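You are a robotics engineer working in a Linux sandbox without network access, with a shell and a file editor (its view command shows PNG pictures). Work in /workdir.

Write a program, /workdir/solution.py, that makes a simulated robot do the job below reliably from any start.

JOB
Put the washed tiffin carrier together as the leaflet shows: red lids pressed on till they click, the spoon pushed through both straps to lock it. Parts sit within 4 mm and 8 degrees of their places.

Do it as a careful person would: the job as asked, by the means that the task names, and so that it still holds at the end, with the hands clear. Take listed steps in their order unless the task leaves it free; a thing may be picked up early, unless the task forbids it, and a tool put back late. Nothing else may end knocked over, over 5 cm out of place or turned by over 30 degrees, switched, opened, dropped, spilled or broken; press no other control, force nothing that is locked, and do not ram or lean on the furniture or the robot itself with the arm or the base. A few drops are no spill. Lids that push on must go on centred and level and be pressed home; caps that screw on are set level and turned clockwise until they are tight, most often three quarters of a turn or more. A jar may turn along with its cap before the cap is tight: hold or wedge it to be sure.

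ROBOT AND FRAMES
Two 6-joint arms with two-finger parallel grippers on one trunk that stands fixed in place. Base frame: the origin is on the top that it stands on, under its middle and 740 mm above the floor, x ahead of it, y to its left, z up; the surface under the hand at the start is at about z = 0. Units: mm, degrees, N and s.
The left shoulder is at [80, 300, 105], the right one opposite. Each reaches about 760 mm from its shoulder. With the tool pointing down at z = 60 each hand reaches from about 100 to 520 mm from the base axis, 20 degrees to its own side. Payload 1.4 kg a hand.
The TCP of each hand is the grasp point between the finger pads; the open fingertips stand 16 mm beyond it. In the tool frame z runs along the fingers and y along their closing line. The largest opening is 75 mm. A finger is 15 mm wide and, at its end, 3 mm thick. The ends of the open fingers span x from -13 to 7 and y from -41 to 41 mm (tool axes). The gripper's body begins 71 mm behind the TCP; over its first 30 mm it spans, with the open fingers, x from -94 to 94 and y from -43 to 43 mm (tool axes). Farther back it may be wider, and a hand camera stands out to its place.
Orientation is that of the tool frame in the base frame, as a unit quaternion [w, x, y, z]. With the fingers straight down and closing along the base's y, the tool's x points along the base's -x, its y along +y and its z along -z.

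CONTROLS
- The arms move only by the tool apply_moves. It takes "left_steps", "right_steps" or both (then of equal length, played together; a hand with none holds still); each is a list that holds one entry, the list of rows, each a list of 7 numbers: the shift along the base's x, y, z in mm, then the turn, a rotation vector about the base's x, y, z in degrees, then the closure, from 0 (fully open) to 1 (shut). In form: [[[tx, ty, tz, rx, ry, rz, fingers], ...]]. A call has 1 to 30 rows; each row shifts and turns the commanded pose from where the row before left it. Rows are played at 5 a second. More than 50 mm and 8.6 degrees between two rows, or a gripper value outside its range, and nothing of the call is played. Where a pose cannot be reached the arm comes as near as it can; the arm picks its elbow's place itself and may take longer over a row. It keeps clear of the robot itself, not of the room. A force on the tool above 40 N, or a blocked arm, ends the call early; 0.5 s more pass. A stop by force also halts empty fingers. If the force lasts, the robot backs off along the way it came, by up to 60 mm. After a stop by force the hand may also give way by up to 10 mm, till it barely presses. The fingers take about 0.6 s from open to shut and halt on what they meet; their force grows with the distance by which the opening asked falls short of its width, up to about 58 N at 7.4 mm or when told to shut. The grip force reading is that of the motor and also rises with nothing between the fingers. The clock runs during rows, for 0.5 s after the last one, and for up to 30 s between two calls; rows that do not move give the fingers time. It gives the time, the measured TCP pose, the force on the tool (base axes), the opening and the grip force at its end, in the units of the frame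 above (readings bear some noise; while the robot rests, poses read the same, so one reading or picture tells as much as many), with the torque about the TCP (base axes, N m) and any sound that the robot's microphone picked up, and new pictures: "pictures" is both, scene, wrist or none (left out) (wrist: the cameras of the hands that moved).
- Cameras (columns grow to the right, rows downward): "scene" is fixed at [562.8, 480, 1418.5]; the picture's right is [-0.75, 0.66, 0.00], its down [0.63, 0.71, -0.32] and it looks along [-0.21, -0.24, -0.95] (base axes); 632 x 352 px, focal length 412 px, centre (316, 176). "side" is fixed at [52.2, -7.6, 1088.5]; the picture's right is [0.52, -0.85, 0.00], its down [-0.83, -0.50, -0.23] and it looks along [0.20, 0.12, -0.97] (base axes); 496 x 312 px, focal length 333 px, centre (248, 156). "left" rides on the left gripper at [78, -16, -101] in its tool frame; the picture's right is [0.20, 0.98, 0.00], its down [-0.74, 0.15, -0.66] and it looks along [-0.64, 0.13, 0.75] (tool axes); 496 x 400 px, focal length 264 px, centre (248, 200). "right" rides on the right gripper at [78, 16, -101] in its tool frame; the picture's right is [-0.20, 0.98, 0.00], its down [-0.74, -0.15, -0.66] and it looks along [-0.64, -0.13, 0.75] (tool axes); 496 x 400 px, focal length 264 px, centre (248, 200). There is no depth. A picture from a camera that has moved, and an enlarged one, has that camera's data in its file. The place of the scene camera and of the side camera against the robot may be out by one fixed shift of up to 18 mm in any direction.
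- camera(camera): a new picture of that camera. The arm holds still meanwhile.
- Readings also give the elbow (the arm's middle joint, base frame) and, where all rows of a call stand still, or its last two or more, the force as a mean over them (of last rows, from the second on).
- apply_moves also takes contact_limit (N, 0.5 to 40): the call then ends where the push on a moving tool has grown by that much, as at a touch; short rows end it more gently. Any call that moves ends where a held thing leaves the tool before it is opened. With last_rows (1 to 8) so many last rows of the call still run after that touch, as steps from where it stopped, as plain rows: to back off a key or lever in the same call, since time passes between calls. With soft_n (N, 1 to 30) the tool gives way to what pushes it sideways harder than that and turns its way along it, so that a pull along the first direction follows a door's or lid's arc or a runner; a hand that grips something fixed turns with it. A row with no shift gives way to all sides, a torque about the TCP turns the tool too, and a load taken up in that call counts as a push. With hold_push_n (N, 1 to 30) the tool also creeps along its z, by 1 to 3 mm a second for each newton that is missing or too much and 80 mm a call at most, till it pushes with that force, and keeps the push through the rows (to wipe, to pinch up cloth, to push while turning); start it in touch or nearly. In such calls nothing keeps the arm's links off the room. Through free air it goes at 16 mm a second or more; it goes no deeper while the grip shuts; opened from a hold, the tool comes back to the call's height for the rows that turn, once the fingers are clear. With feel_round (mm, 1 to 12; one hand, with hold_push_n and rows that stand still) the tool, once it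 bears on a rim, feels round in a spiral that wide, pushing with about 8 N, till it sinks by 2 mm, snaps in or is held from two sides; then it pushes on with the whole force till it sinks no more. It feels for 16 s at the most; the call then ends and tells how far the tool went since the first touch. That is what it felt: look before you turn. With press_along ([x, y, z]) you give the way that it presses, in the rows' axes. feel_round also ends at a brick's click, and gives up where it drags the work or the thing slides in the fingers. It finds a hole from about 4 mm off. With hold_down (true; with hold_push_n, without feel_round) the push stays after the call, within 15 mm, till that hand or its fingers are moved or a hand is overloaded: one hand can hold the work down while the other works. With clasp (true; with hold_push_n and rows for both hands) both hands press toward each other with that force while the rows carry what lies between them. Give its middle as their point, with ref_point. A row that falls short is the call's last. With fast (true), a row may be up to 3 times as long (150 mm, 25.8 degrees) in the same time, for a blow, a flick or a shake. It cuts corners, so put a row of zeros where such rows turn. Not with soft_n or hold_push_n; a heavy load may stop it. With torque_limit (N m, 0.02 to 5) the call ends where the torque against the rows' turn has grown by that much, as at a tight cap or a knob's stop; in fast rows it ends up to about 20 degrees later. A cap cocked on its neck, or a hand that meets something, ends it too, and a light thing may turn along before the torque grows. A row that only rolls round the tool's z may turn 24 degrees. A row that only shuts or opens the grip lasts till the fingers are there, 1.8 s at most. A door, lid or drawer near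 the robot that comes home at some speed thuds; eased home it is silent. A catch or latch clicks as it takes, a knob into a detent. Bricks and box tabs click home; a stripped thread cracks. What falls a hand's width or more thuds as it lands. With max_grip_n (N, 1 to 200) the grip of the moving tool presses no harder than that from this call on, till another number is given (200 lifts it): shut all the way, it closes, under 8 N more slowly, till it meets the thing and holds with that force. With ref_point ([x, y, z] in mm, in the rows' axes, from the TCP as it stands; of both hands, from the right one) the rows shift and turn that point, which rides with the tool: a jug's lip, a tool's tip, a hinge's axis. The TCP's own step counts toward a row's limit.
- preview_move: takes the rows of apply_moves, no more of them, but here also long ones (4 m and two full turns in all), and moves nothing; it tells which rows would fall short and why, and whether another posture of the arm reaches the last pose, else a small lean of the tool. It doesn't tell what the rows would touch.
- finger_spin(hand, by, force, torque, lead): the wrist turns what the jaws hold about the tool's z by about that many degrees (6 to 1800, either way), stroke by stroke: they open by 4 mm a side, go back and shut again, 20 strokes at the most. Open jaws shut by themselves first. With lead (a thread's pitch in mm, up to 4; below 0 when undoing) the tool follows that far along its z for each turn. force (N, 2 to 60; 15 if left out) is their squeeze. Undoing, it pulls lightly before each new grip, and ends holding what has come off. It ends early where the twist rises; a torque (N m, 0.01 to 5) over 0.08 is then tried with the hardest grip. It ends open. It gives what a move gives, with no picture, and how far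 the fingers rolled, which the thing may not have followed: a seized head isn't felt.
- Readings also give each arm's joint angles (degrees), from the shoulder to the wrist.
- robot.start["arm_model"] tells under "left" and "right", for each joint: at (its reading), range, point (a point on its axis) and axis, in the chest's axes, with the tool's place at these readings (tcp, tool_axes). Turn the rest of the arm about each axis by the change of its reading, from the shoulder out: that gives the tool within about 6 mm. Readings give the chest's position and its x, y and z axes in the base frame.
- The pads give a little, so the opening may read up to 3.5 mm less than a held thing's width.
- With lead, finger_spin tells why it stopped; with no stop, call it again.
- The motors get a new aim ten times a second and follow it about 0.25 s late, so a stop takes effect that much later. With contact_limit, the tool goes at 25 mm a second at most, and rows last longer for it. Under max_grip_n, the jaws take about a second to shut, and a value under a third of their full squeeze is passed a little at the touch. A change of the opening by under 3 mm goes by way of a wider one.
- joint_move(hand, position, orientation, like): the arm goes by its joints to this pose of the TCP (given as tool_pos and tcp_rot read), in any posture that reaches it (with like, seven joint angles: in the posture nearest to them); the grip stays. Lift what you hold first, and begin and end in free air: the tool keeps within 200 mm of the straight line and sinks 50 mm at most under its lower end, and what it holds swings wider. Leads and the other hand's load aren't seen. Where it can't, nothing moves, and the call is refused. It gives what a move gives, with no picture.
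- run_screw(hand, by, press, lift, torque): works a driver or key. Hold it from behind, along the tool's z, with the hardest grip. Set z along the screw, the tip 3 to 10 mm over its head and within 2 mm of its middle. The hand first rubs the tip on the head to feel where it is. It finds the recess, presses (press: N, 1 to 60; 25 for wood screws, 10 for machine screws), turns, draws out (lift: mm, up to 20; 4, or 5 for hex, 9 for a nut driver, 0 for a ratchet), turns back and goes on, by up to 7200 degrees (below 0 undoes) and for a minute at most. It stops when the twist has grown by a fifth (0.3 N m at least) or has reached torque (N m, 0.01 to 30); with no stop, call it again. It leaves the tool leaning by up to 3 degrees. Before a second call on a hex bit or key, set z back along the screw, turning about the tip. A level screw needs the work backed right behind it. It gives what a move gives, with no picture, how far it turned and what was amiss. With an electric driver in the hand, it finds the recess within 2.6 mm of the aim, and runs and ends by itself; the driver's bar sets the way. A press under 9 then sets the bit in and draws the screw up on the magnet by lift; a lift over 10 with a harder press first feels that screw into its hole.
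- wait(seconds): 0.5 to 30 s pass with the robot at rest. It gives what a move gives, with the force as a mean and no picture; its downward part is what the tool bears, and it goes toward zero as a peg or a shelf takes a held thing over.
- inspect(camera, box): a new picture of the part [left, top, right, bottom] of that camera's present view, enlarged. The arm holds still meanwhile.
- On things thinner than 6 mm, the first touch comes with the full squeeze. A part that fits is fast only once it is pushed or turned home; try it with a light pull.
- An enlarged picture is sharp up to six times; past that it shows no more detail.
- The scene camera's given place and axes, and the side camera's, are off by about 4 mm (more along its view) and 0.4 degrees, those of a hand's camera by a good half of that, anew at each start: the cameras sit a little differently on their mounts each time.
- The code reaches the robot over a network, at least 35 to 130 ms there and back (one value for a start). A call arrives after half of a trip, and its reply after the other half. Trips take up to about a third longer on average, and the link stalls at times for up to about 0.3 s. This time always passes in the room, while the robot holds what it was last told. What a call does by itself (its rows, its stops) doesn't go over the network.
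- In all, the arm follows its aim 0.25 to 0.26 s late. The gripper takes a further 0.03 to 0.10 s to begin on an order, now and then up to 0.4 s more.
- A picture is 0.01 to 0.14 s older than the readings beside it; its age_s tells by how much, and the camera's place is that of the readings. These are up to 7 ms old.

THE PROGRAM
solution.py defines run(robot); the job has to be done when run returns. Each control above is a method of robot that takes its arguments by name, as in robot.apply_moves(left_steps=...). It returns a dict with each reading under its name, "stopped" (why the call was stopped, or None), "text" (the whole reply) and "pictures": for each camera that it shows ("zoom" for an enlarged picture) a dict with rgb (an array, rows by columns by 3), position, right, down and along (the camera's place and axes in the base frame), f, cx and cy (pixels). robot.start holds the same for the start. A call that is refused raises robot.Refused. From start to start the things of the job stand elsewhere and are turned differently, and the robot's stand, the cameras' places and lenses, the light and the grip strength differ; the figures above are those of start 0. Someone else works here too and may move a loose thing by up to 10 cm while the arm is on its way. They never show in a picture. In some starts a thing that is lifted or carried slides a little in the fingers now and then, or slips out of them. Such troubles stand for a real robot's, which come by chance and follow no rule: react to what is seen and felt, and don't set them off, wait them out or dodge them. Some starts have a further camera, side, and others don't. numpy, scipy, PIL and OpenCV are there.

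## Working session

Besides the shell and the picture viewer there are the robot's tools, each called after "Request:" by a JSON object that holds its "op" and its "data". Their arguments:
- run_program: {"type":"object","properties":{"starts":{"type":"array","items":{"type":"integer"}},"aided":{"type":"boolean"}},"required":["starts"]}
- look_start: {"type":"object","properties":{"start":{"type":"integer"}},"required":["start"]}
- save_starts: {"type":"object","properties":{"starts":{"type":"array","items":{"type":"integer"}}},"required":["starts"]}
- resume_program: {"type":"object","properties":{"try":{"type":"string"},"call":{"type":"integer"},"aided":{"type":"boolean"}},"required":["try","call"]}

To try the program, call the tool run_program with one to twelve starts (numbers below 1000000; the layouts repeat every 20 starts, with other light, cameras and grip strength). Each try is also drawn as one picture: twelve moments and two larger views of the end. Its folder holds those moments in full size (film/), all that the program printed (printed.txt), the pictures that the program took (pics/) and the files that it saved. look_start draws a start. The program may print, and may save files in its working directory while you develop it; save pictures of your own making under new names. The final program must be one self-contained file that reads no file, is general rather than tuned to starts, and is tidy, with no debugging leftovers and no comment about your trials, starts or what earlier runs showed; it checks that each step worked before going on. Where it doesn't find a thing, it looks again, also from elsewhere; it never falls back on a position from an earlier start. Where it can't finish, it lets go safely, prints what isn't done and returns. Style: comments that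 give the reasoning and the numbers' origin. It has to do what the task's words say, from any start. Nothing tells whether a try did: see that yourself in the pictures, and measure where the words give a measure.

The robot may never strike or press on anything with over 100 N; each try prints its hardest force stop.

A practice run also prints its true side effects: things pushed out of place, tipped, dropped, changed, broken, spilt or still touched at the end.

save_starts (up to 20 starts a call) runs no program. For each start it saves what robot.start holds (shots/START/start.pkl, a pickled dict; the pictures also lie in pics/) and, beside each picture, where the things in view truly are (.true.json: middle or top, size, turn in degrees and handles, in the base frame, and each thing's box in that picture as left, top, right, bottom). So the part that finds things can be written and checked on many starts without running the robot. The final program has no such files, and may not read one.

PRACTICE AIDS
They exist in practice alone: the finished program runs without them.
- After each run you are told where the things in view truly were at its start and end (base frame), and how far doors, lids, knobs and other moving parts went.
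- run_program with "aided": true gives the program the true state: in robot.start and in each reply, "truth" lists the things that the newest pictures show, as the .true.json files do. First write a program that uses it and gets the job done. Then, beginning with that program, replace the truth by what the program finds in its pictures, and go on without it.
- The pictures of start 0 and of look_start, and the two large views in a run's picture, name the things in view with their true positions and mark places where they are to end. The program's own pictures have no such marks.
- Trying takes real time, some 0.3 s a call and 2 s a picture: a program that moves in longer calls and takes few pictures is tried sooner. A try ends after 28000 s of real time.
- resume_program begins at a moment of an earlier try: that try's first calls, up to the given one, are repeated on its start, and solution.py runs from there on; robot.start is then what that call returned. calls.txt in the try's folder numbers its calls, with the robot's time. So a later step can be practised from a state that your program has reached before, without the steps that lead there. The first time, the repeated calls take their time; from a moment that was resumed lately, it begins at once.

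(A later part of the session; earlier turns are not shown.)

```bash
cd /workdir && cat src/g_finding.py src/d_kinds.py
```

```text
# A find must show some likeness to its kind; more if any small ring or straight edge resembles it.
LIKE = {POT: 0.72, SPOON: 0.78, HANDLE: 0.62}
# Large things are looked for first: a tin's well looks much like a pot, and so does a red lid.
GROUPS = ((YELLOW_TRAY,), (CREAM_TRAY,), (FRAME, TWO_WELL_TIN, GROOVED_TIN, FLAT_LID, KNOB_LID),
          (POT_LID, LONG_DIVIDER, SHORT_DIVIDER, HANDLE), (POT, SPOON))
# Outward turns of an arm, times its bearings (upright, stretched up, folded), in which it may wait for a survey.
STANDBY = np.array([(-out, *bearing) for out in (0, 45, 90, -30)
                    for bearing in (REST[1:], (-10, 50, -30, 90, 90), (-10, 50, -30, 90, -90), FOLDED[1:])])
FIXTURES = {LONG_DIVIDER: HOLDER, SHORT_DIVIDER: HOLDER, SPOON: RESTS}


def far_or_near(in_camera):
    """The doubt of a thing's pose along the line of sight, from a camera whose height is off by about 12 mm."""
    sight = np.append(unit(inverse(in_camera)[:3, 3]), [0, 0, 0])
    return 12 ** 2 * np.outer(sight, sight)


class Finding(Cell):
    """The cell with its ways to find things of which it doesn't know where they are."""

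    def __init__(self, robot):
        super().__init__(robot)
        # The fixed cameras may be out by a shift of up to 18 mm, and by 4 mm and 0.4 degrees more.
        self.posts = {name: self.belief.add(Node(None, lens.frame), 11, 11, 12, 0.4, 0.4, 0.4)
                      for name, lens in self.lenses.items() if name not in SIDE}
        self.missing, self.mirages = [], []

    def floor_at(self, spots):
        """The level of the table or tray at these spots, and how far they are from a tray's rim."""
        inside = np.max([(tray.shape.bounds[1, :2] - np.abs(carry(inverse(tray.pose), spots)[..., :2])).min(axis=-1)
                         for tray in self.trays], axis=0)
        return TRAY_FLOOR * (inside > 0), np.abs(inside - 2) - 2

    def overlook(self, camera, pictures, area):
        """The plan view from a camera, and a node for the axes of that view."""
        for picture in pictures:
            picture.frame = camera.pose
        view = plan_view(pictures, area)
        return view, Node(camera, inverse(camera.pose) @ view.frame)

    def scan(self, name, spots):
        """A fixed camera's plan view of these spots, from pictures enlarged to nearly a pixel a millimetre."""
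        lens, camera = self.snap(name), self.posts[name]
        seen, size = carry(inverse(camera.pose), spots), np.array([lens.width, lens.height])
        pixels, pictures = lens.pixels(seen), [lens]
        pixels = pixels[lens.inside(pixels, 0)]
        if len(pixels):
            tile = size * np.clip(lens.f / np.median(seen[:, 2]) / 0.9, 1 / 6, 1)
            low, high = bounds_of(pixels, 8)
            counts = np.ceil((high - low) / tile / 0.95).astype(int)
            for step in np.ndindex(*counts):
                share = np.where(counts > 1, step / np.maximum(counts - 1, 1), 0.5)
                corner = np.clip(low + (high - low - tile) * share, 0, size - tile)
                if ((pixels > corner) & (pixels < corner + tile)).all(axis=1).mean() > 0.006:
                    pictures.append(self.snap(name, [*corner, *(corner + tile)]))
        return self.overlook(camera, pictures, bounds_of(spots[:, :2], 20))

    def judge(self, view, camera, kind, place):
        """Fit a thing of this kind near a place, if most of it would show."""
        part, back = Part(kind, None, place), inverse(view.frame)
        if self.in_view(view, camera, part) < 0.55:
            return None
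        if kind.circle and kind.period:
            part.local = max((place @ upright(0, 0, 0, yaw) for yaw in range(0, kind.period, 6)),
                             key=lambda turned: Outline(view, kind.shape, back @ turned).lie(view, 2.5))
        doubt = variances(2.5, 2.5, 3 if kind is SPOON else 1, 0.4, 0.4, 3 if kind.period else 0.1) + far_or_near(back @ part.pose)
        return fit_pose(view, kind.shape, back @ part.pose, doubt, self.blockers(camera, part), 600)

    def detect(self, view, camera, kinds):
        """The best finds of these kinds (each as often as it is listed), as kinds and fits.

        Two things can't stand in one place, so the better of two such finds rules the other out.
        """
        standing = [(part.kind, part.pose) for part in (self.parts if self.room else self.trays) if part.parent is None and part.kind.radius]
        finds = []
        for kind in dict.fromkeys(kinds):
            own, fits = view.only(kind.colour), []
            for place in likely_places(own, kind, TRAY_FLOOR / 2 + (kind is SPOON) * SPOON_REST):
                if self.room:
                    place[2, 3] += self.floor_at(place[:3, 3])[0] - TRAY_FLOOR / 2
                walled = self.room and (self.room.solid.distance(carry(place, [30 * UP]))[0] < 10
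                                        or (inverse(self.room.pose) @ place)[0, 3] < TABLE_EDGE + 20)
                refuted = any(other is kind and norm(place[:2, 3] - at.place[:2]) < 20 for other, at in self.mirages)
                if len(fits) < kinds.count(kind) + (11 if kind.circle else 6) and not (
                        walled or refuted or any(overlap(kind, place, *other) for other in standing)):
                    fits += filter(None, [self.judge(own, camera, kind, place)])
            # Each feature has to show: but for its bowl, the spoon looks like any straight rim.
            finds += [(kind, fit) for fit in fits if fit.likeness > LIKE.get(kind, 0.56)
                      and all((fit.labels == label).sum() >= 20 for label in set(kind.plan_labels))]
        wanted, result = list(kinds), []
        for kind, fit in sorted(finds, key=lambda find: -find[1].likeness):
            if kind in wanted and not any(overlap(kind, view.frame @ fit.in_camera, *other) for other in standing):
                wanted.remove(kind)
                standing.append((kind, view.frame @ fit.in_camera))
                result.append((kind, fit))
        return result

    def enter_find(self, part, camera, fit):
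        """Believe a part to stand on the table where a fit has it."""
        place = camera.pose @ fit.in_camera
        floor = self.floor_at(place[:3, 3])[0] if self.room else 0.0
        on_rests = part.kind is SPOON
        self.belief.reset(part, None, upright(*place[:2, 3], floor + on_rests * SPOON_REST, yaw_of(place)),
                          100, 100, 5 if on_rests else 0.2, 0.1, 0.1, 30 if part.kind.period else 0.1)
        # Such a small picture tells the direction well, but the distance hardly at all.
        noise = variances(1, 1, 1, 2, 2, 1) + 4 * far_or_near(fit.in_camera)
        self.belief.assume(part, camera, fit.in_camera, np.linalg.solve(np.eye(6) + fit.information @ noise, fit.information))

    def take_in(self, view, camera):
        """Look for the missing parts in a plan view; the trays first, since they tell where the room is."""
        for group in GROUPS:
            kinds = [part.kind for part in self.missing if part.kind in group]
            for kind, fit in self.detect(view, camera, kinds) if self.room or group in GROUPS[:2] else ():
                part = next(part for part in self.missing if part.kind is kind)
                self.enter_find(part, camera, fit)
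                self.missing.remove(part)
                self.hazards = [] if kind is FRAME else self.hazards
                self.parts += [other for other in self.everything if other.rides_on(part) and self.room]
                self.trays += [part] * (not self.room)
                view.frame = camera.pose
                say("found", kind.name, part.place.round(), round(yaw_of(part.pose)), round(fit.likeness, 2))
            if len(self.trays) == 2 and not self.room:
                yellow, cream = self.trays
                yaw = np.mean([wrapped(yaw_of(tray.pose), 90) for tray in self.trays])
                corner = upright(*(yellow.place + cream.place) / 2, yaw) @ pose(-BETWEEN_TRAYS)
                self.room = Part(ROOM, yellow, inverse(yellow.pose) @ corner)

    def stand_by(self, camera, spots, weights):
        """Take the arms to where they hide least of these spots from a camera. Returns which spots show."""
        shown = np.ones(len(spots), bool)
        for arm in self.arms:
            # A held part stays low. Turning outward has to wait till the walls are known.
            postures = STANDBY[3::4] if arm.held else STANDBY if self.room else STANDBY[:4]
            postures = postures[self.reach_on_the_way(arm).clearance(postures) > ROOMY]
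            present, hidden = arm.joints, []
            for joints in (*postures, present):
                arm.links.set_joints(joints)
                hidden.append(Shape(*arm.solids()).hides(spots, camera.place))
            costs = np.array(hidden) @ weights + norm((np.vstack([postures, present]) - present) * MM_PER_DEGREE) / 500
            best = int(np.argmin(costs))
            if best < len(postures):
                self.travel(arm, postures[best])
            shown &= ~hidden[best]
        return shown

    def sweep(self, spot):
        """Look round a spot with the hand camera that gets the best view from above."""
        for arm in sorted(self.arms, key=lambda arm: (bool(arm.held), -arm.side * spot[1])):
            self.rest(self.other(arm))
            views = self.viewpoints(arm, spot, (260, 330, 400), (50, 65, 80))
            if len(views):
                heights = (tool_pose(arm.side, views) @ arm.camera.local)[:, 2, 3]
                self.travel(arm, views[np.argmax(np.minimum(heights, 300) - norm((views - arm.joints) * MM_PER_DEGREE) / 10)])
                self.pause()
                return self.take_in(*self.overlook(arm.camera, [self.snap(arm.name)] * 2, bounds_of(spot[None, :2], 200)))

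    def search(self, near=None, hands=True):
        """Search for the missing parts on the whole table, or round a place.

        Each fixed camera looks twice, the second time at what the arms hid. Then the hands' cameras look.
        """
        spots = np.array([(x, y, 20.0) for x in np.arange(*TABLE[:, 0], 20) for y in np.arange(*TABLE[:, 1], 20)])
        if near is not None:
            spots = spots[norm((spots - near)[:, :2]) < 200]
        likely = np.exp(-(norm((spots - ((330, 0, 0) if near is None else near))[:, :2]) / (520 if near is None else 130)) ** 4)
        for name, camera in self.posts.items():
            weights = likely
            for _ in range(3 if near is None else 2):
                if self.missing and weights.max() > 0.3:
                    weights = np.where(self.stand_by(camera, spots, weights), 0.1 * weights, weights)
                    self.take_in(*self.scan(name, spots))
        if hands and self.room:
            likely = likely * (self.room.solid.distance(spots) > 15)
            while self.missing and likely.max() > 0.5:
                spot = spots[np.argmax(likely)]
                likely = likely * (norm(spots - spot) > (150 if near is None else 95))
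                self.sweep(spot)

    def survey(self, kinds):
        """Find the room and all the things in it."""
        self.missing = [self.belief.add(Part(kind, None, np.eye(4)), *np.zeros(6)) for kind in kinds]
        self.everything = self.missing + [self.belief.add(Part(FIXTURES[part.kind], part, np.eye(4)), *np.zeros(6))
                                          for part in self.missing if part.kind in FIXTURES]
        for arm in self.arms:
            self.rest(arm)
        self.search(hands=False)
        if not self.room:
            raise Trouble("the trays aren't seen")

    def leave_fixtures(self, part):
        for other in self.everything:
            if other.parent is part and other.kind in FIXTURES.values():
                self.belief.hand_over(other, None)

    def refind(self, part):
        """Search for a part that isn't where it was believed to be; what stands on it has gone with it."""
        for arm in self.arms:
            self.rest(arm)
        self.leave_fixtures(part)
        self.belief.hand_over(part, None)
        if not part.confirmed:
            self.mirages.append((part.kind, Node(self.room, inverse(self.room.pose) @ part.pose)))
        if part.kind is FRAME:  # it is tall, and may be anywhere within 10 cm
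            self.hazards = [Placed(Hull(corners((-150, 150), (-150, 150), (0, STRAP_TOP))), upright(*part.place))]
        self.parts = [other for other in self.parts if not other.rides_on(part)]
        self.missing.append(part)
        self.search(part.place)

    def known(self, kind):
        """The parts of a kind that stand on the table, after a search if none is known."""
        for attempt in range(3):
            parts = [part for part in self.parts if part.kind is kind and part.parent is None]
            if parts:
                return parts
            if attempt:
                self.mirages = []  # a close look may have been wrong to rule a place out
            if attempt < 2:
                self.search()
        raise Missing(f"the {kind.name} isn't found")

# ======================================================================================
# The kinds of parts, and the ways to take hold of them
# ======================================================================================

FINGER_END = np.array([(7, 0, 16), (-5, 0, 16)], float)  # the two corners of a fingertip


def pinch(x, y, low, heading, tilt):
    """The tool's pose that has the pads at x, y and the fingers' lowest corner at the level `low`."""
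    turn = hand_turn(heading, tilt)
    pad = carry(turn, (0, 0, 9))
    return shifted(turn, (x - pad[0], y - pad[1], low - carry(turn, FINGER_END)[:, 2].min()))


class Kind:
    """A kind of thing.

    It looks the same after a turn by `period` (0 if it is round), and its edges at the height
    `level` make up its outline from above. `grips` are tool poses in its axes, each with a cost
    (mm of clearance worth giving for it); between the pads it is `width` wide, or `thinnest`.
    """

    def __init__(self, name, shape, period, level=0.0, width=0.0, grips=(), colour=None, thinnest=None):
        self.name, self.shape, self.period, self.level = name, shape, period, level
        self.width, self.thinnest, self.colour = width, thinnest or width, colour
        self.flat = np.ptp(shape.bounds[:, 1]) < 4
        self.turns = np.array([upright(0, 0, 0, yaw) for yaw in range(0, 360, period or 12)])
        self.grips = np.array([grip for grip, _ in grips])
        self.costs = np.array([cost for _, cost in grips])
        self.balls = balls_round(shape, 5.0) if grips else None
        self.height = shape.bounds[1, 2]
        self.radius = norm(shape.points[:, :2]).max(initial=0)
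        points, tangents, labels = shape.edges_seen_from(np.array([1.0, 1.0, 1e5]))
        top, radii = (np.abs(points[:, 2] - level) < 1.3) & (np.abs(tangents[:, 2]) < 0.1), norm(points[:, :2])
        self.circle = top.any() and np.ptp(radii[top]) < 3.5
        if self.circle:
            top &= radii > radii[top].max() - 0.5  # an inner edge may be lost in glare
        self.plan, self.plan_tangents, self.plan_labels = points[top] * (1, 1, 0), tangents[top], labels[top]

    def fills(self, opening):
        """Whether shut fingers that stop at this opening hold the thing; the pads give by up to 3.5 mm."""
        return max(self.thinnest - 4.5, 0.8) < opening < self.width + 4

    def covers(self, points):
        """Which of these points lie above or below the thing."""
        low, high = self.shape.bounds[:, :2]
        return norm(points[:, :2]) < high[1] if self.circle else ((points[:, :2] > low) & (points[:, :2] < high)).all(axis=1)


def round_grips(*lows):
    return [(pinch(0, 0, low, 0, tilt), abs(tilt - 15) / 25 + extra)
            for low, extra in lows for tilt in (-20, -10, 0, 10, 20, 30, 38, 46)]


def lid_grips():
    """In a tray's corner there is room for the fingers only above its rim, which leaves them the lid's top edge."""
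    return round_grips((2.5, 0)) + [(pinch(0, 0, TRAY_RIM - TRAY_FLOOR + 1, 0, tilt), 5) for tilt in (-8, 0, 8)]


def rim_grips(height):
    """Across the wall. A tilted fin lies less far along the curved wall than an upright one."""
    middle = (TIN_RADIUS + TIN_INSIDE) / 2
    return [(pinch(middle * np.cos(np.radians(angle)), middle * np.sin(np.radians(angle)), height - 17, angle + way, tilt),
             abs(tilt - 28) / 10)
            for angle in range(30, 151, 12) for way in (-90, 90) for tilt in (10, 20, 28, 36, 44)]


def strap_grips():
    return [(pinch((STRAP_IN + STRAP_OUT) / 2, 0, 150, heading, tilt), abs(tilt - 30) / 20)
            for heading in (-90, 90) for tilt in (0, 10, 20, 30, 40, 50)]


def divider_grips():
    return [(pinch(x, 0, DIVIDER_HEIGHT - 10, 0, tilt), abs(x) / 20 + abs(tilt - 15) / 25)
            for x in (-30, -26, -22, -18, -10, 0, 12) for tilt in (0, 7, 10, 13, 16, 20, 26, 34, 42)]


def bar_grips():
    """The bar is round, so the hand may also lean round it, which takes the wrist away from a wall."""
    bar = pose((0, 0, 48))
    return [(bar @ pose(turn=(roll, 0, 0)) @ inverse(bar) @ pinch(x, 0, 37, 0, tilt), abs(x) / 10 + abs(tilt - 25) / 25 + abs(roll) / 7)
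            for x, roll in ((-24, 0), (-12, 0), (0, 0), (12, 0), (0, -14), (0, 14)) for tilt in (0, 10, 20, 28, 36, 44, 52)]


def spoon_grips():
    """Across the bowl, which stays outside the straps; from behind it, the camera looks along the shaft.

    Grips across the shaft serve to move it, the shallow ones where it lies flat on the table.
    """
    bowl = [(pinch(SPOON_BOWL + 2, 0, -6.5, heading, tilt), abs(tilt - 25) / 25 + extra)
            for heading, extra in ((180, 0), (0, 4)) for tilt in (-10, 0, 10, 18, 26, 34, 42)]
    return bowl + [(pinch(x, 0, low, heading, tilt), abs(x - 5) / 60 + abs(tilt) / 40 + extra) for x in (-45, -20, 5)
                   for heading in (0, 180) for low, tilt, extra in ((-5.5, 0, 0), (-5.5, 15, 0), (-6.5, 30, 0), (-2, 0, 1.5))]


# Hue, its spread (degrees) and least saturation.
RED, ORANGE, YELLOW, GREEN = (358, 14, 0.35), (23, 12, 0.35), (45, 12, 0.45), (125, 35, 0.25)

FRAME = Kind("frame", frame_shape(), 180, 7.7, STRAP_OUT - STRAP_IN, strap_grips())
TWO_WELL_TIN = Kind("two-well tin", well_tin_shape(), 180, WELL_TIN, 2.6, rim_grips(WELL_TIN))
GROOVED_TIN = Kind("deep tin", deep_tin_shape(), 180, DEEP_TIN, 2.6, rim_grips(DEEP_TIN))
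POT = Kind("pot", pot_shape(), 0, POT_HEIGHT, 45, round_grips((POT_HEIGHT - 14, 0), (POT_HEIGHT - 9, 1.5)))
POT_LID = Kind("red lid", pot_lid_shape(), 0, POT_LID_HEIGHT, 52, lid_grips(), RED)
LONG_DIVIDER = Kind("long divider", divider_shape(104, True), 180, DIVIDER_HEIGHT, 3, divider_grips(), GREEN)
SHORT_DIVIDER = Kind("short divider", divider_shape(92, False), 180, DIVIDER_HEIGHT, 3, divider_grips(), ORANGE)
FLAT_LID = Kind("flat lid", lid_shape(55.5, 0, 2, 7.8, 4.5, 12.8, 14), 0, 2, 15.6, round_grips((4.5, 0)))
KNOB_LID = Kind("knobbed lid", lid_shape(60.5, TIN_FOOT, 8, 15.6, 9.4, 19.6, 21), 0, 8, 31.2, round_grips((10.5, 0)))
HANDLE = Kind("handle", handle_shape(), 180, 4, 16, bar_grips())
SPOON = Kind("spoon", spoon_shape(), 360, 1, 27, spoon_grips(), thinnest=9)
HOLDER, RESTS = Kind("holder", holder_shape(), 180), Kind("spoon rests", rests_shape(), 360)
CREAM_TRAY = Kind("cream tray", tray_shape(165, 190), 180, TRAY_RIM)
YELLOW_TRAY = Kind("yellow tray", tray_shape(165, 170), 180, TRAY_RIM, colour=YELLOW)
ROOM = Kind("room", room_shape(), 360)
```

```bash
cd /workdir && cat src/f_cell.py src/e_arm.py
```

```text
# ======================================================================================
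# Moving and looking
# ======================================================================================

CLUTTER = 64.0  # a hand on its way stays above this level, in case a thing has been moved unseen
FIT_FLOOR = variances(0.15, 0.15, 0.15, 0.06, 0.06, 0.06)  # the shapes are no truer than this
SEEN = 0.62  # a part counts as seen if this share of its outline lies on edges
IN_VIEW = 0.3  # a picture that shows less of a part's outline can't tell that it has moved
PUSHED = variances(8, 8, 0, 0, 0, 8)  # how far a part may have been pushed along the table unseen


class Cell:
    """The robot and what it believes of the things around it."""

    def __init__(self, robot):
        self.robot, self.belief = robot, Belief()
        self.arms = [Arm(name, self.belief, robot.start) for name in SIDE]
        self.parts, self.trays, self.room, self.stand = [], [], None, stand_solids()
        self.lenses = {name: Picture(data) for name, data in robot.start["pictures"].items()}
        self.heard, self.hazards = "", []
        for arm in self.arms:
            self.see_fingers(arm, self.lenses[arm.name])

    def other(self, arm):
        return self.arms[arm is self.arms[0]]

    def note(self, reply):
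        for arm in self.arms:
            arm.note(reply)
        self.heard += f" {reply.get('heard') or ''}"

    # ---- what is in the way

    def solids(self, without=()):
        """The room and the parts, save those that ride on the given nodes."""
        room = [Placed(solid, thing.pose) for thing in [self.room, *self.trays] if thing for solid in thing.shape.solids]
        parts = [part.solid for part in self.parts if not any(part.rides_on(node) for node in without)]
        return self.stand + room + parts + self.hazards

    def reach(self, arm, opening, without=(), load=None, extra=(), alone=False):
        """`alone` plans as if the other arm were at rest."""
        solids = self.solids([arm.tool, *without]) + list(extra) + ([] if alone else self.other(arm).solids())
        return Reach(arm.side, arm.links.offsets, arm.links.mount, solids, opening, load, arm.shunned)

    def reach_on_the_way(self, arm, alone=False):
        load = None
        if arm.held:
            load = np.column_stack([carry(arm.held.local, arm.held.kind.balls[:, :3]), arm.held.kind.balls[:, 3]])
        return self.reach(arm, max(arm.width, arm.opening), load=load, alone=alone)

    # ---- moving

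    def play(self, arm, postures, **options):
        """Command these postures one after the other, a row each. Returns what went amiss, if anything did."""
        closure = float(np.clip(1 - arm.opening / WIDE_OPEN, 0, 1))
        # What a row asks beyond a joint's limit is dropped without a word, and the rows after it would be off.
        postures = np.clip(postures, JOINT_LOW + (0.3, 0.3, -4, 0.3, 0.3, 0.3), JOINT_HIGH - 0.3)
        tools = tool_pose(arm.side, np.array([arm.aim, *postures]))
        turns = rotation_vector(tools[1:, :3, :3] @ np.swapaxes(tools[:-1, :3, :3], 1, 2))
        rows = [[*step, closure] for step in np.hstack([np.diff(tools[:, :3, 3], axis=0), turns]).round(4).tolist()]
        for first in range(0, len(rows), 30):
            try:
                reply = self.robot.apply_moves(**{f"{arm.name}_steps": [rows[first:first + 30]]}, **options)
            except self.robot.Refused as refusal:
                raise Trouble(f"the robot refused a move: {refusal}")
            self.note(reply)
            stopped = reply["stopped"] or next((key for key in reply if "out of reach" in key), None)
            amiss = stopped or next((key for key in reply if "leant on" in key), None)
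            # After a stop the rows count from where the arm is.
            arm.aim = arm.joints if stopped else postures[:first + 30][-1]
            if stopped and arm.held:
                self.pause()  # if the part has slipped out, the fingers need a moment to show it
            if arm.held and not arm.held.kind.fills(arm.width):
                part, arm.held = arm.held, None
                self.belief.hand_over(part, None)
                raise Lost(part)
            if amiss:
                arm.shunned.append(arm.joints)
                return amiss

    def pause(self):
        self.note(self.robot.wait(seconds=0.5))

    def set_opening(self, arm, opening):
        arm.opening = min(opening, WIDE_OPEN)
        self.play(arm, [arm.aim, arm.aim])

    def travel(self, arm, goal):
        """Go to a posture by a free way."""
        if norm((goal - arm.joints) * MM_PER_DEGREE) < 15:
            return
        reach = self.reach_on_the_way(arm)
        reach.obstacles = Obstacles(reach.obstacles.solids + [Hull(corners((-2e3, 2e3), (-2e3, 2e3), (-9, CLUTTER - ROOMY)))])
        way = reach.route(arm.joints, goal)
        if way is None:
            raise Trouble(f"no free way for the {arm.name} arm")
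        postures, arm.sag = [], np.zeros(6)  # what the joints give is another in each posture
        for a, b in zip(way, way[1:]):
            # Rows stay well under 50 mm and 8.6 degrees, and are shorter where there is little room.
            # They are halved at either end, and a row of rest follows, lest the trailing arm cut the corner.
            joints = np.linspace(a, b, 11)
            pace = np.clip(reach.clearance(joints[1:-1]).mean() / ROOMY, 0.3, 0.8 if arm.held else 1.0)
            tools = tool_pose(arm.side, joints)
            steps = inverse(tools[:-1]) @ tools[1:]
            count = int(10 * max(norm(steps[:, :3, 3]).max() / 44, norm(rotation_vector(steps)).max() / 7.8) / pace) + 1
            shares = np.append(np.arange(count) + 0.5, [count, count]) / count
            postures += list(a + shares[:, None] * (b - a))
        ended = self.play(arm, postures)
        if ended:
            raise Trouble(f"the {arm.name} arm was stopped on its way: {ended}")
        # The rows are steps, so an error in the reckoning of the aim would stay. In free air the joints trail
        # their aim by their friction, give or take 4 mm in all; the more is left over, the surer it is an error.
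        excess = arm.aim - arm.joints - STICKING * np.clip(postures[-1] - postures[-min(len(postures), 4)], -1, 1)
        arm.aim = arm.aim - np.interp(arm.swing(excess), (4, 8), (0.25, 1)) * excess

    def rest(self, arm):
        posture = FOLDED if arm.held else REST
        if norm((arm.joints - posture) * MM_PER_DEGREE) > 60:
            self.travel(arm, posture)

    def glide(self, arm, tool, point=(0, 0, 0), slack=0.3, **options):
        """Make a short move toward a true pose of the tool, so that above all `point` gets to its place.

        The wrist's joints stick most, and each of their jerks throws the tool a millimetre off. So
        they stay as they are while they are right within `slack` degrees, and the three big joints
        make up for that. Each joint is aimed ahead by its friction; what is then left is taken for sag.
        """
        exact = arm.joints_to(tool)
        if joint_room(exact) < -4:
            raise Trouble(f"the {arm.name} arm can't reach that far")
        start = arm.joints
        moving = np.abs(exact - start) > [0, 0, 0, slack, slack, slack]
        goal = np.where(moving, exact, start)
        places = carry(tool_pose(arm.side, np.vstack([exact, goal + np.eye(4, 6, -1)])), [point])[:, 0]
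        goal[:3] += np.linalg.solve((places[2:] - places[1]).T, places[0] - places[1])
        ahead = np.clip((goal - start) * [0.25, 0.25, 0.25, 9, 9, 9], -STICKING, STICKING)
        step = step_between(*tool_pose(arm.side, np.array([start, goal])))
        count = int(max(norm(step[:3]) / 8, norm(step[3:]) / 4)) + 1
        ended = self.play(arm, list(np.linspace(start, goal, count + 1)[1:] + ahead + arm.sag), **options)
        if not ended and norm(arm.force) < 16:
            sag = arm.sag + 0.4 * moving * (goal - arm.joints)
            arm.sag = sag * MOST_SAG / max(arm.swing(sag), MOST_SAG)
        return ended

    def settle(self, arm, tool, tolerance, point=(0, 0, 0), slack=0.5, tries=6):
        """Glide till a point of the tool is within the tolerance of its place; its height counts half."""
        misses = []
        while True:
            shift, turn = arm.miss(tool, point)
            misses.append(norm(shift * (1, 1, 0.5)))
            if len(misses) > tries or (misses[-1] < tolerance and norm(turn) < 1.6 * slack):
                break
            ended = self.glide(arm, tool, point, slack)
            if ended:
                raise Trouble(f"the {arm.name} hand was stopped: {ended}")
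        if min(misses) > tolerance + 2:
            raise Trouble(f"the {arm.name} hand doesn't get to where it is sent")

    # ---- looking

    def snap(self, name, box=None):
        if box is None:
            return Picture(self.robot.camera(camera=name)["pictures"][name])
        return Picture(self.robot.inspect(camera=name, box=[int(side) for side in box])["pictures"]["zoom"])

    def photograph(self, arm, *parts, settled=False, focus=None):
        """A picture of these parts, or of what is near a focus, enlarged to about two pixels a millimetre."""
        if not settled:
            self.pause()
        lens, size = self.lenses[arm.name], np.array(self.lenses[arm.name].rgb.shape[1::-1])
        points = np.vstack([carry(part.pose, part.shape.points[::5]) for part in parts])
        if focus is not None:
            points = np.vstack([focus, points[norm(points - focus) < 125]])
        points = carry(inverse(arm.camera.pose), points)
        distance = max(points[:, 2].min(), 50)
        doubt = max(np.sqrt(np.trace(self.belief.doubt(part, arm.camera)[:3, :3])) for part in parts)
        low, high = np.clip(bounds_of(lens.pixels(points), (12 + 2 * doubt) * lens.f / distance), 0, size)
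        share = max(((high - low) / size).max(), lens.f / distance / 2.2)
        if share > 0.75:
            return self.snap(arm.name)
        corner = np.clip((low + high - share * size) / 2, 0, size * (1 - share))
        return self.snap(arm.name, [*corner, *(corner + share * size)])

    def blockers(self, camera, part):
        """The solids that may stand between a camera and a part, in the camera's axes."""
        solids = self.stand + [other.solid for other in self.parts if other is not part]
        if self.room and part is not self.room:
            solids.append(Placed(self.room.shape.solids[0], self.room.pose))  # the leaflet
        for arm in self.arms:
            solids += arm.fingers() + [Placed(RAIL, arm.tool.pose)] if camera.rides_on(arm.camera) else arm.solids()
        low, high = np.array([solid.bounds for solid in solids]).transpose(1, 0, 2)
        ends = carry(part.pose, bounds_of(part.shape.points))
        near = segment_gap((low + high) / 2, camera.place, ends.mean(axis=0)) < (norm(high - low) + norm(ends[1] - ends[0])) / 2
        back = inverse(camera.pose)
        return [(solid, back) for solid, chosen in zip(solids, near) if chosen]

    def see_fingers(self, arm, picture):
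        """The fingers' outline tells how the camera sits on its mount."""
        guess, doubt = self.belief.relative(arm.tool, arm.camera)[0], self.belief.doubt(arm.tool, arm.camera) + FIT_FLOOR
        fit = fit_pose(picture, finger_edges(arm.width, arm.side), guess, doubt)
        if fit and fit.support > 0.45:
            self.belief.learn(arm.tool, arm.camera, fit.in_camera, fit.information, doubt)

    def see(self, picture, camera, part, play=None, loose=None, enough=SEEN):
        """Fit a part in a picture and learn from it. Returns the fit, or None if the part isn't there.

        If it doesn't fit well where it should be, it (or `loose`, on which it rides) may have
        shifted by `play`, a covariance in that one's axes.
        """
        def holds(fit, support):
            return bool(fit) and fit.support >= support and fit.surprise < 30

        (guess, sway), blockers = self.belief.relative(part, camera), self.blockers(camera, part)
        doubt = self.belief.doubt(part, camera) + FIT_FLOOR
        fit = fit_pose(picture, part.shape, guess, doubt, blockers)
        if play is not None and not (holds(fit, 0.85) and fit.surprise < 10) and self.in_view(picture, camera, part) > IN_VIEW:
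            sway = sway[:, (loose or part).slot]
            more = doubt + sway @ play @ sway.T
            wider = fit_pose(picture, part.shape, guess, more, blockers)
            # With this much freedom an outline always finds more to lie on, so it has to fit clearly better.
            to_beat = fit.score + (0.15 if holds(fit, enough) else 0.09) if fit else 0.0
            if holds(wider, max(enough + 0.03, SEEN)) and wider.count >= 45 and wider.score > to_beat:
                self.belief.loosen(loose or part, play)
                fit, doubt = wider, more
        if not holds(fit, enough):
            return None
        self.belief.learn(part, camera, fit.in_camera, fit.information, doubt)
        part.confirmed = True
        return fit

    def viewpoints(self, arm, spot, distances=(210, 290, 400), slopes=(20, 35, 50, 65, 80), askance=False):
        """Free postures from which the hand's camera has a spot in view, just beyond the fingertips or beside what they hold."""
        tools = []
        for heading, slope, aside in itertools.product(range(0, 360, 20), slopes, (0, -24, 24) if arm.held or askance else [0]):
            # The camera looks 41 degrees ahead of the fingers; they leave its view free up to 8 degrees short of that.
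            turn = hand_turn(heading + aside, 69 - slope)
            sight = rotation((0, 0, heading)) @ rotation((0, slope, 0)) @ [1, 0, 0]
            tools += [shifted(turn, spot - distance * sight - (turn @ arm.camera.local)[:3, 3]) for distance in distances]
        reach = self.reach_on_the_way(arm)
        tools = np.array(tools)
        tools = tools[(tools[:, 2, 3] > CLUTTER + 25) & (reach.room(reach.joints(tools)) > 6)]
        joints = reach.joints(tools)
        return joints[reach.clearance(joints) > 26]

    def in_view(self, picture, camera, part):
        """The share of a part's outline that a picture should show."""
        in_camera = self.belief.relative(part, camera)[0]
        shown = Outline(picture, part.shape, in_camera, self.blockers(camera, part)).count
        return shown / max(len(part.shape.edges_seen_from(inverse(in_camera)[:3, 3])[0]), 1)

    def sights(self, arm, part, views):
        """For each posture: the share of a part that the hand's camera would see, and the camera's place in the part's axes."""
        shares, eyes, present = [], [], arm.joints
        for joints in views:
            arm.links.set_joints(joints)
            shares.append(self.in_view(self.lenses[arm.name], arm.camera, part))
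            eyes.append(carry(inverse(part.pose), arm.camera.place))
        arm.links.set_joints(present)
        return np.array(shares), np.reshape(eyes, (-1, 3))

    def views_of(self, arm, part, near):
        """Postures from which a part shows well and from close by, the best first; `near` is where the arm goes next."""
        tool, reach = tool_pose(arm.side, near), self.reach_on_the_way(arm)
        back = unit(tool[:3, 0] * (1, 1, 0))
        views = joints_for(arm.side, np.array([shifted(tool, far * back + up * UP)
                                               for far in (50, 100, 160) for up in (-30, 0, 40)]))
        views = views[reach.room(views) > 2]
        views = np.vstack([views[reach.clearance(views) > 20], self.viewpoints(arm, carry(part.pose, (0, 0, part.kind.height / 2)))])
        views = views[np.argsort(norm((views - near) * MM_PER_DEGREE))[:60]]
        shares, eyes = self.sights(arm, part, views)
        worths = np.minimum(shares, 0.75) - norm((views - near) * MM_PER_DEGREE) / 3000 - norm(eyes) / 2000
        return views[[k for k in np.argsort(-worths) if shares[k] > 0.2]]

    def calibrate(self, arm, frame):
        """Look at the frame and what stands round it from very different postures."""
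        views = self.viewpoints(arm, carry(frame.pose, (0, 0, 60)), (270, 350, 430))
        taken = [views[np.argmin(norm((views - np.median(views, axis=0)) * MM_PER_DEGREE))]]
        # Should the frame have been moved since the survey, that mustn't be taken for an error of the cameras.
        self.belief.loosen(frame, variances(20, 20, 0, 0, 0, 10))
        sightings = 0
        for attempt in range(7):
            self.travel(arm, taken[-1])
            self.pause()
            picture = self.snap(arm.name)
            if self.see(picture, arm.camera, frame, PUSHED):
                sightings += 1
                for part in self.parts if sightings > 1 else ():
                    near = part.kind.radius and norm(part.place - arm.camera.place) < 450
                    if part is not frame and near and self.in_view(picture, arm.camera, part) > 0.7:
                        self.see(picture, arm.camera, part, PUSHED, enough=0.7)
            if sightings == 4 or attempt - sightings >= 2:
                break
            taken.append(views[np.argmax(norm(views[:, None] - taken).min(axis=1))])
        if sightings < 2:
            raise Lost(frame)

# ======================================================================================
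# The arms
# ======================================================================================

WIDE_OPEN = 75.0
# Upright over its foot, an arm hides little from the cameras and is out of the other's way.
REST = np.array([0.0, -15, 50, 25, 90, 0])
FOLDED = np.array([0.0, -32, 100, 62, 90, 0])  # the same for an arm that holds a part, which stays low
WOBBLE = np.array([0.6, 0.6, 0.6, 0.2, 0.2, 0.2])  # what fixed joint offsets leave unexplained (mm, degrees)
STICKING = np.array([0.1, 0.2, 0.2, 0.5, 0.5, 0.5])  # degrees by which friction holds each joint back
MOST_SAG = 12.0  # mm; more than the arm gives under its own weight and a part's


class Trouble(Exception):
    """A step didn't go as planned."""


class Lost(Trouble):
    """A part isn't where it was believed to be."""

    def __init__(self, part):
        super().__init__(f"the {part.kind.name} isn't where it was")
        self.part = part


class Missing(Exception):
    """A part can't be found at all."""


class Arm:
    """One arm: what it reads, what it was last told (`aim`), and what the filter makes of it."""

    def __init__(self, name, belief, reply):
        self.name, self.side, self.belief = name, SIDE[name], belief
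        # The readings are off most at the wrist: the tool is said to lie 2 to 6 degrees from them.
        self.links = belief.add(Links(self.side, self.joints_in(reply)), 0.6, 0.6, 0.6, 3.5, 1.6, 2.5, 3, 3, 3, 0.7, 0.7)
        self.tool = belief.add(Node(self.links, np.eye(4)), *WOBBLE)
        self.camera = belief.add(Node(self.tool, camera_mount(self.side)), 1.3, 1.3, 2.8, 0.2, 0.2, 0.2)
        self.aim, self.sag, self.opening, self.held = self.joints, np.zeros(6), WIDE_OPEN, None
        self.shunned = []
        self.note(reply)

    @property
    def joints(self):
        return self.links.joints

    def joints_in(self, reply):
        """The tool's pose is read more finely than the joint angles, so these are worked out from it."""
        w, x, y, z = reply[f"{self.name}_tcp_rot"]
        joints = joints_for(self.side, pose(reply[f"{self.name}_tool_pos"], Rotation.from_quat([x, y, z, w]).as_matrix()))
        listed = np.delete(reply[f"{self.name}_joint angles"], 2)
        return joints if np.abs(joints - listed).max() < 1.5 else listed

    def note(self, reply):
        joints = self.joints_in(reply)
        moved = norm((joints - self.joints) * MM_PER_DEGREE)
        self.links.set_joints(joints)
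        if moved > 1.5:
            # The offsets are learnt with the fingers pointing down, and hold less well far from that.
            tilt = 180 - lean_of(self.links.pose)
            self.belief.fade(self.tool, np.exp(-(moved + 20) / 300), WOBBLE * np.interp(tilt, (35, 60), (1, 3.5)))
        self.width = reply[f"{self.name}_grip_width"]
        self.force = np.array(reply[f"{self.name}_contact_force"])

    def joints_to(self, tool):
        """The readings at which the tool truly has this pose."""
        return joints_for(self.side, inverse(self.links.mount) @ tool @ inverse(self.tool.local)) - self.links.offsets

    def miss(self, tool, point):
        """How far a point of the tool is from where this pose has it, and the turn that is missing."""
        here = self.tool.pose
        return carry(tool, point) - carry(here, point), rotation_vector(tool[:3, :3] @ here[:3, :3].T)

    def swing(self, change):
        """How far a small change of the joints takes the hand; a degree of turn counts as 4 mm."""
        return norm(step_between(*tool_pose(self.side, np.array([self.joints, self.joints + change]))) * (1, 1, 1, 4, 4, 4))

    def fingers(self):
        return [Placed(FINGERS[s], self.tool.pose @ pose((0, s * self.width / 2, 0))) for s in BOTH]

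    def rods(self):
        rods = link_rods(self.side, self.joints + self.links.offsets)
        return [Rod(*carry(self.links.mount, [a, b]), radius) for a, b, radius in rods]

    def solids(self):
        return self.rods() + self.fingers() + [Placed(PALMS[self.side], self.tool.pose)]
```

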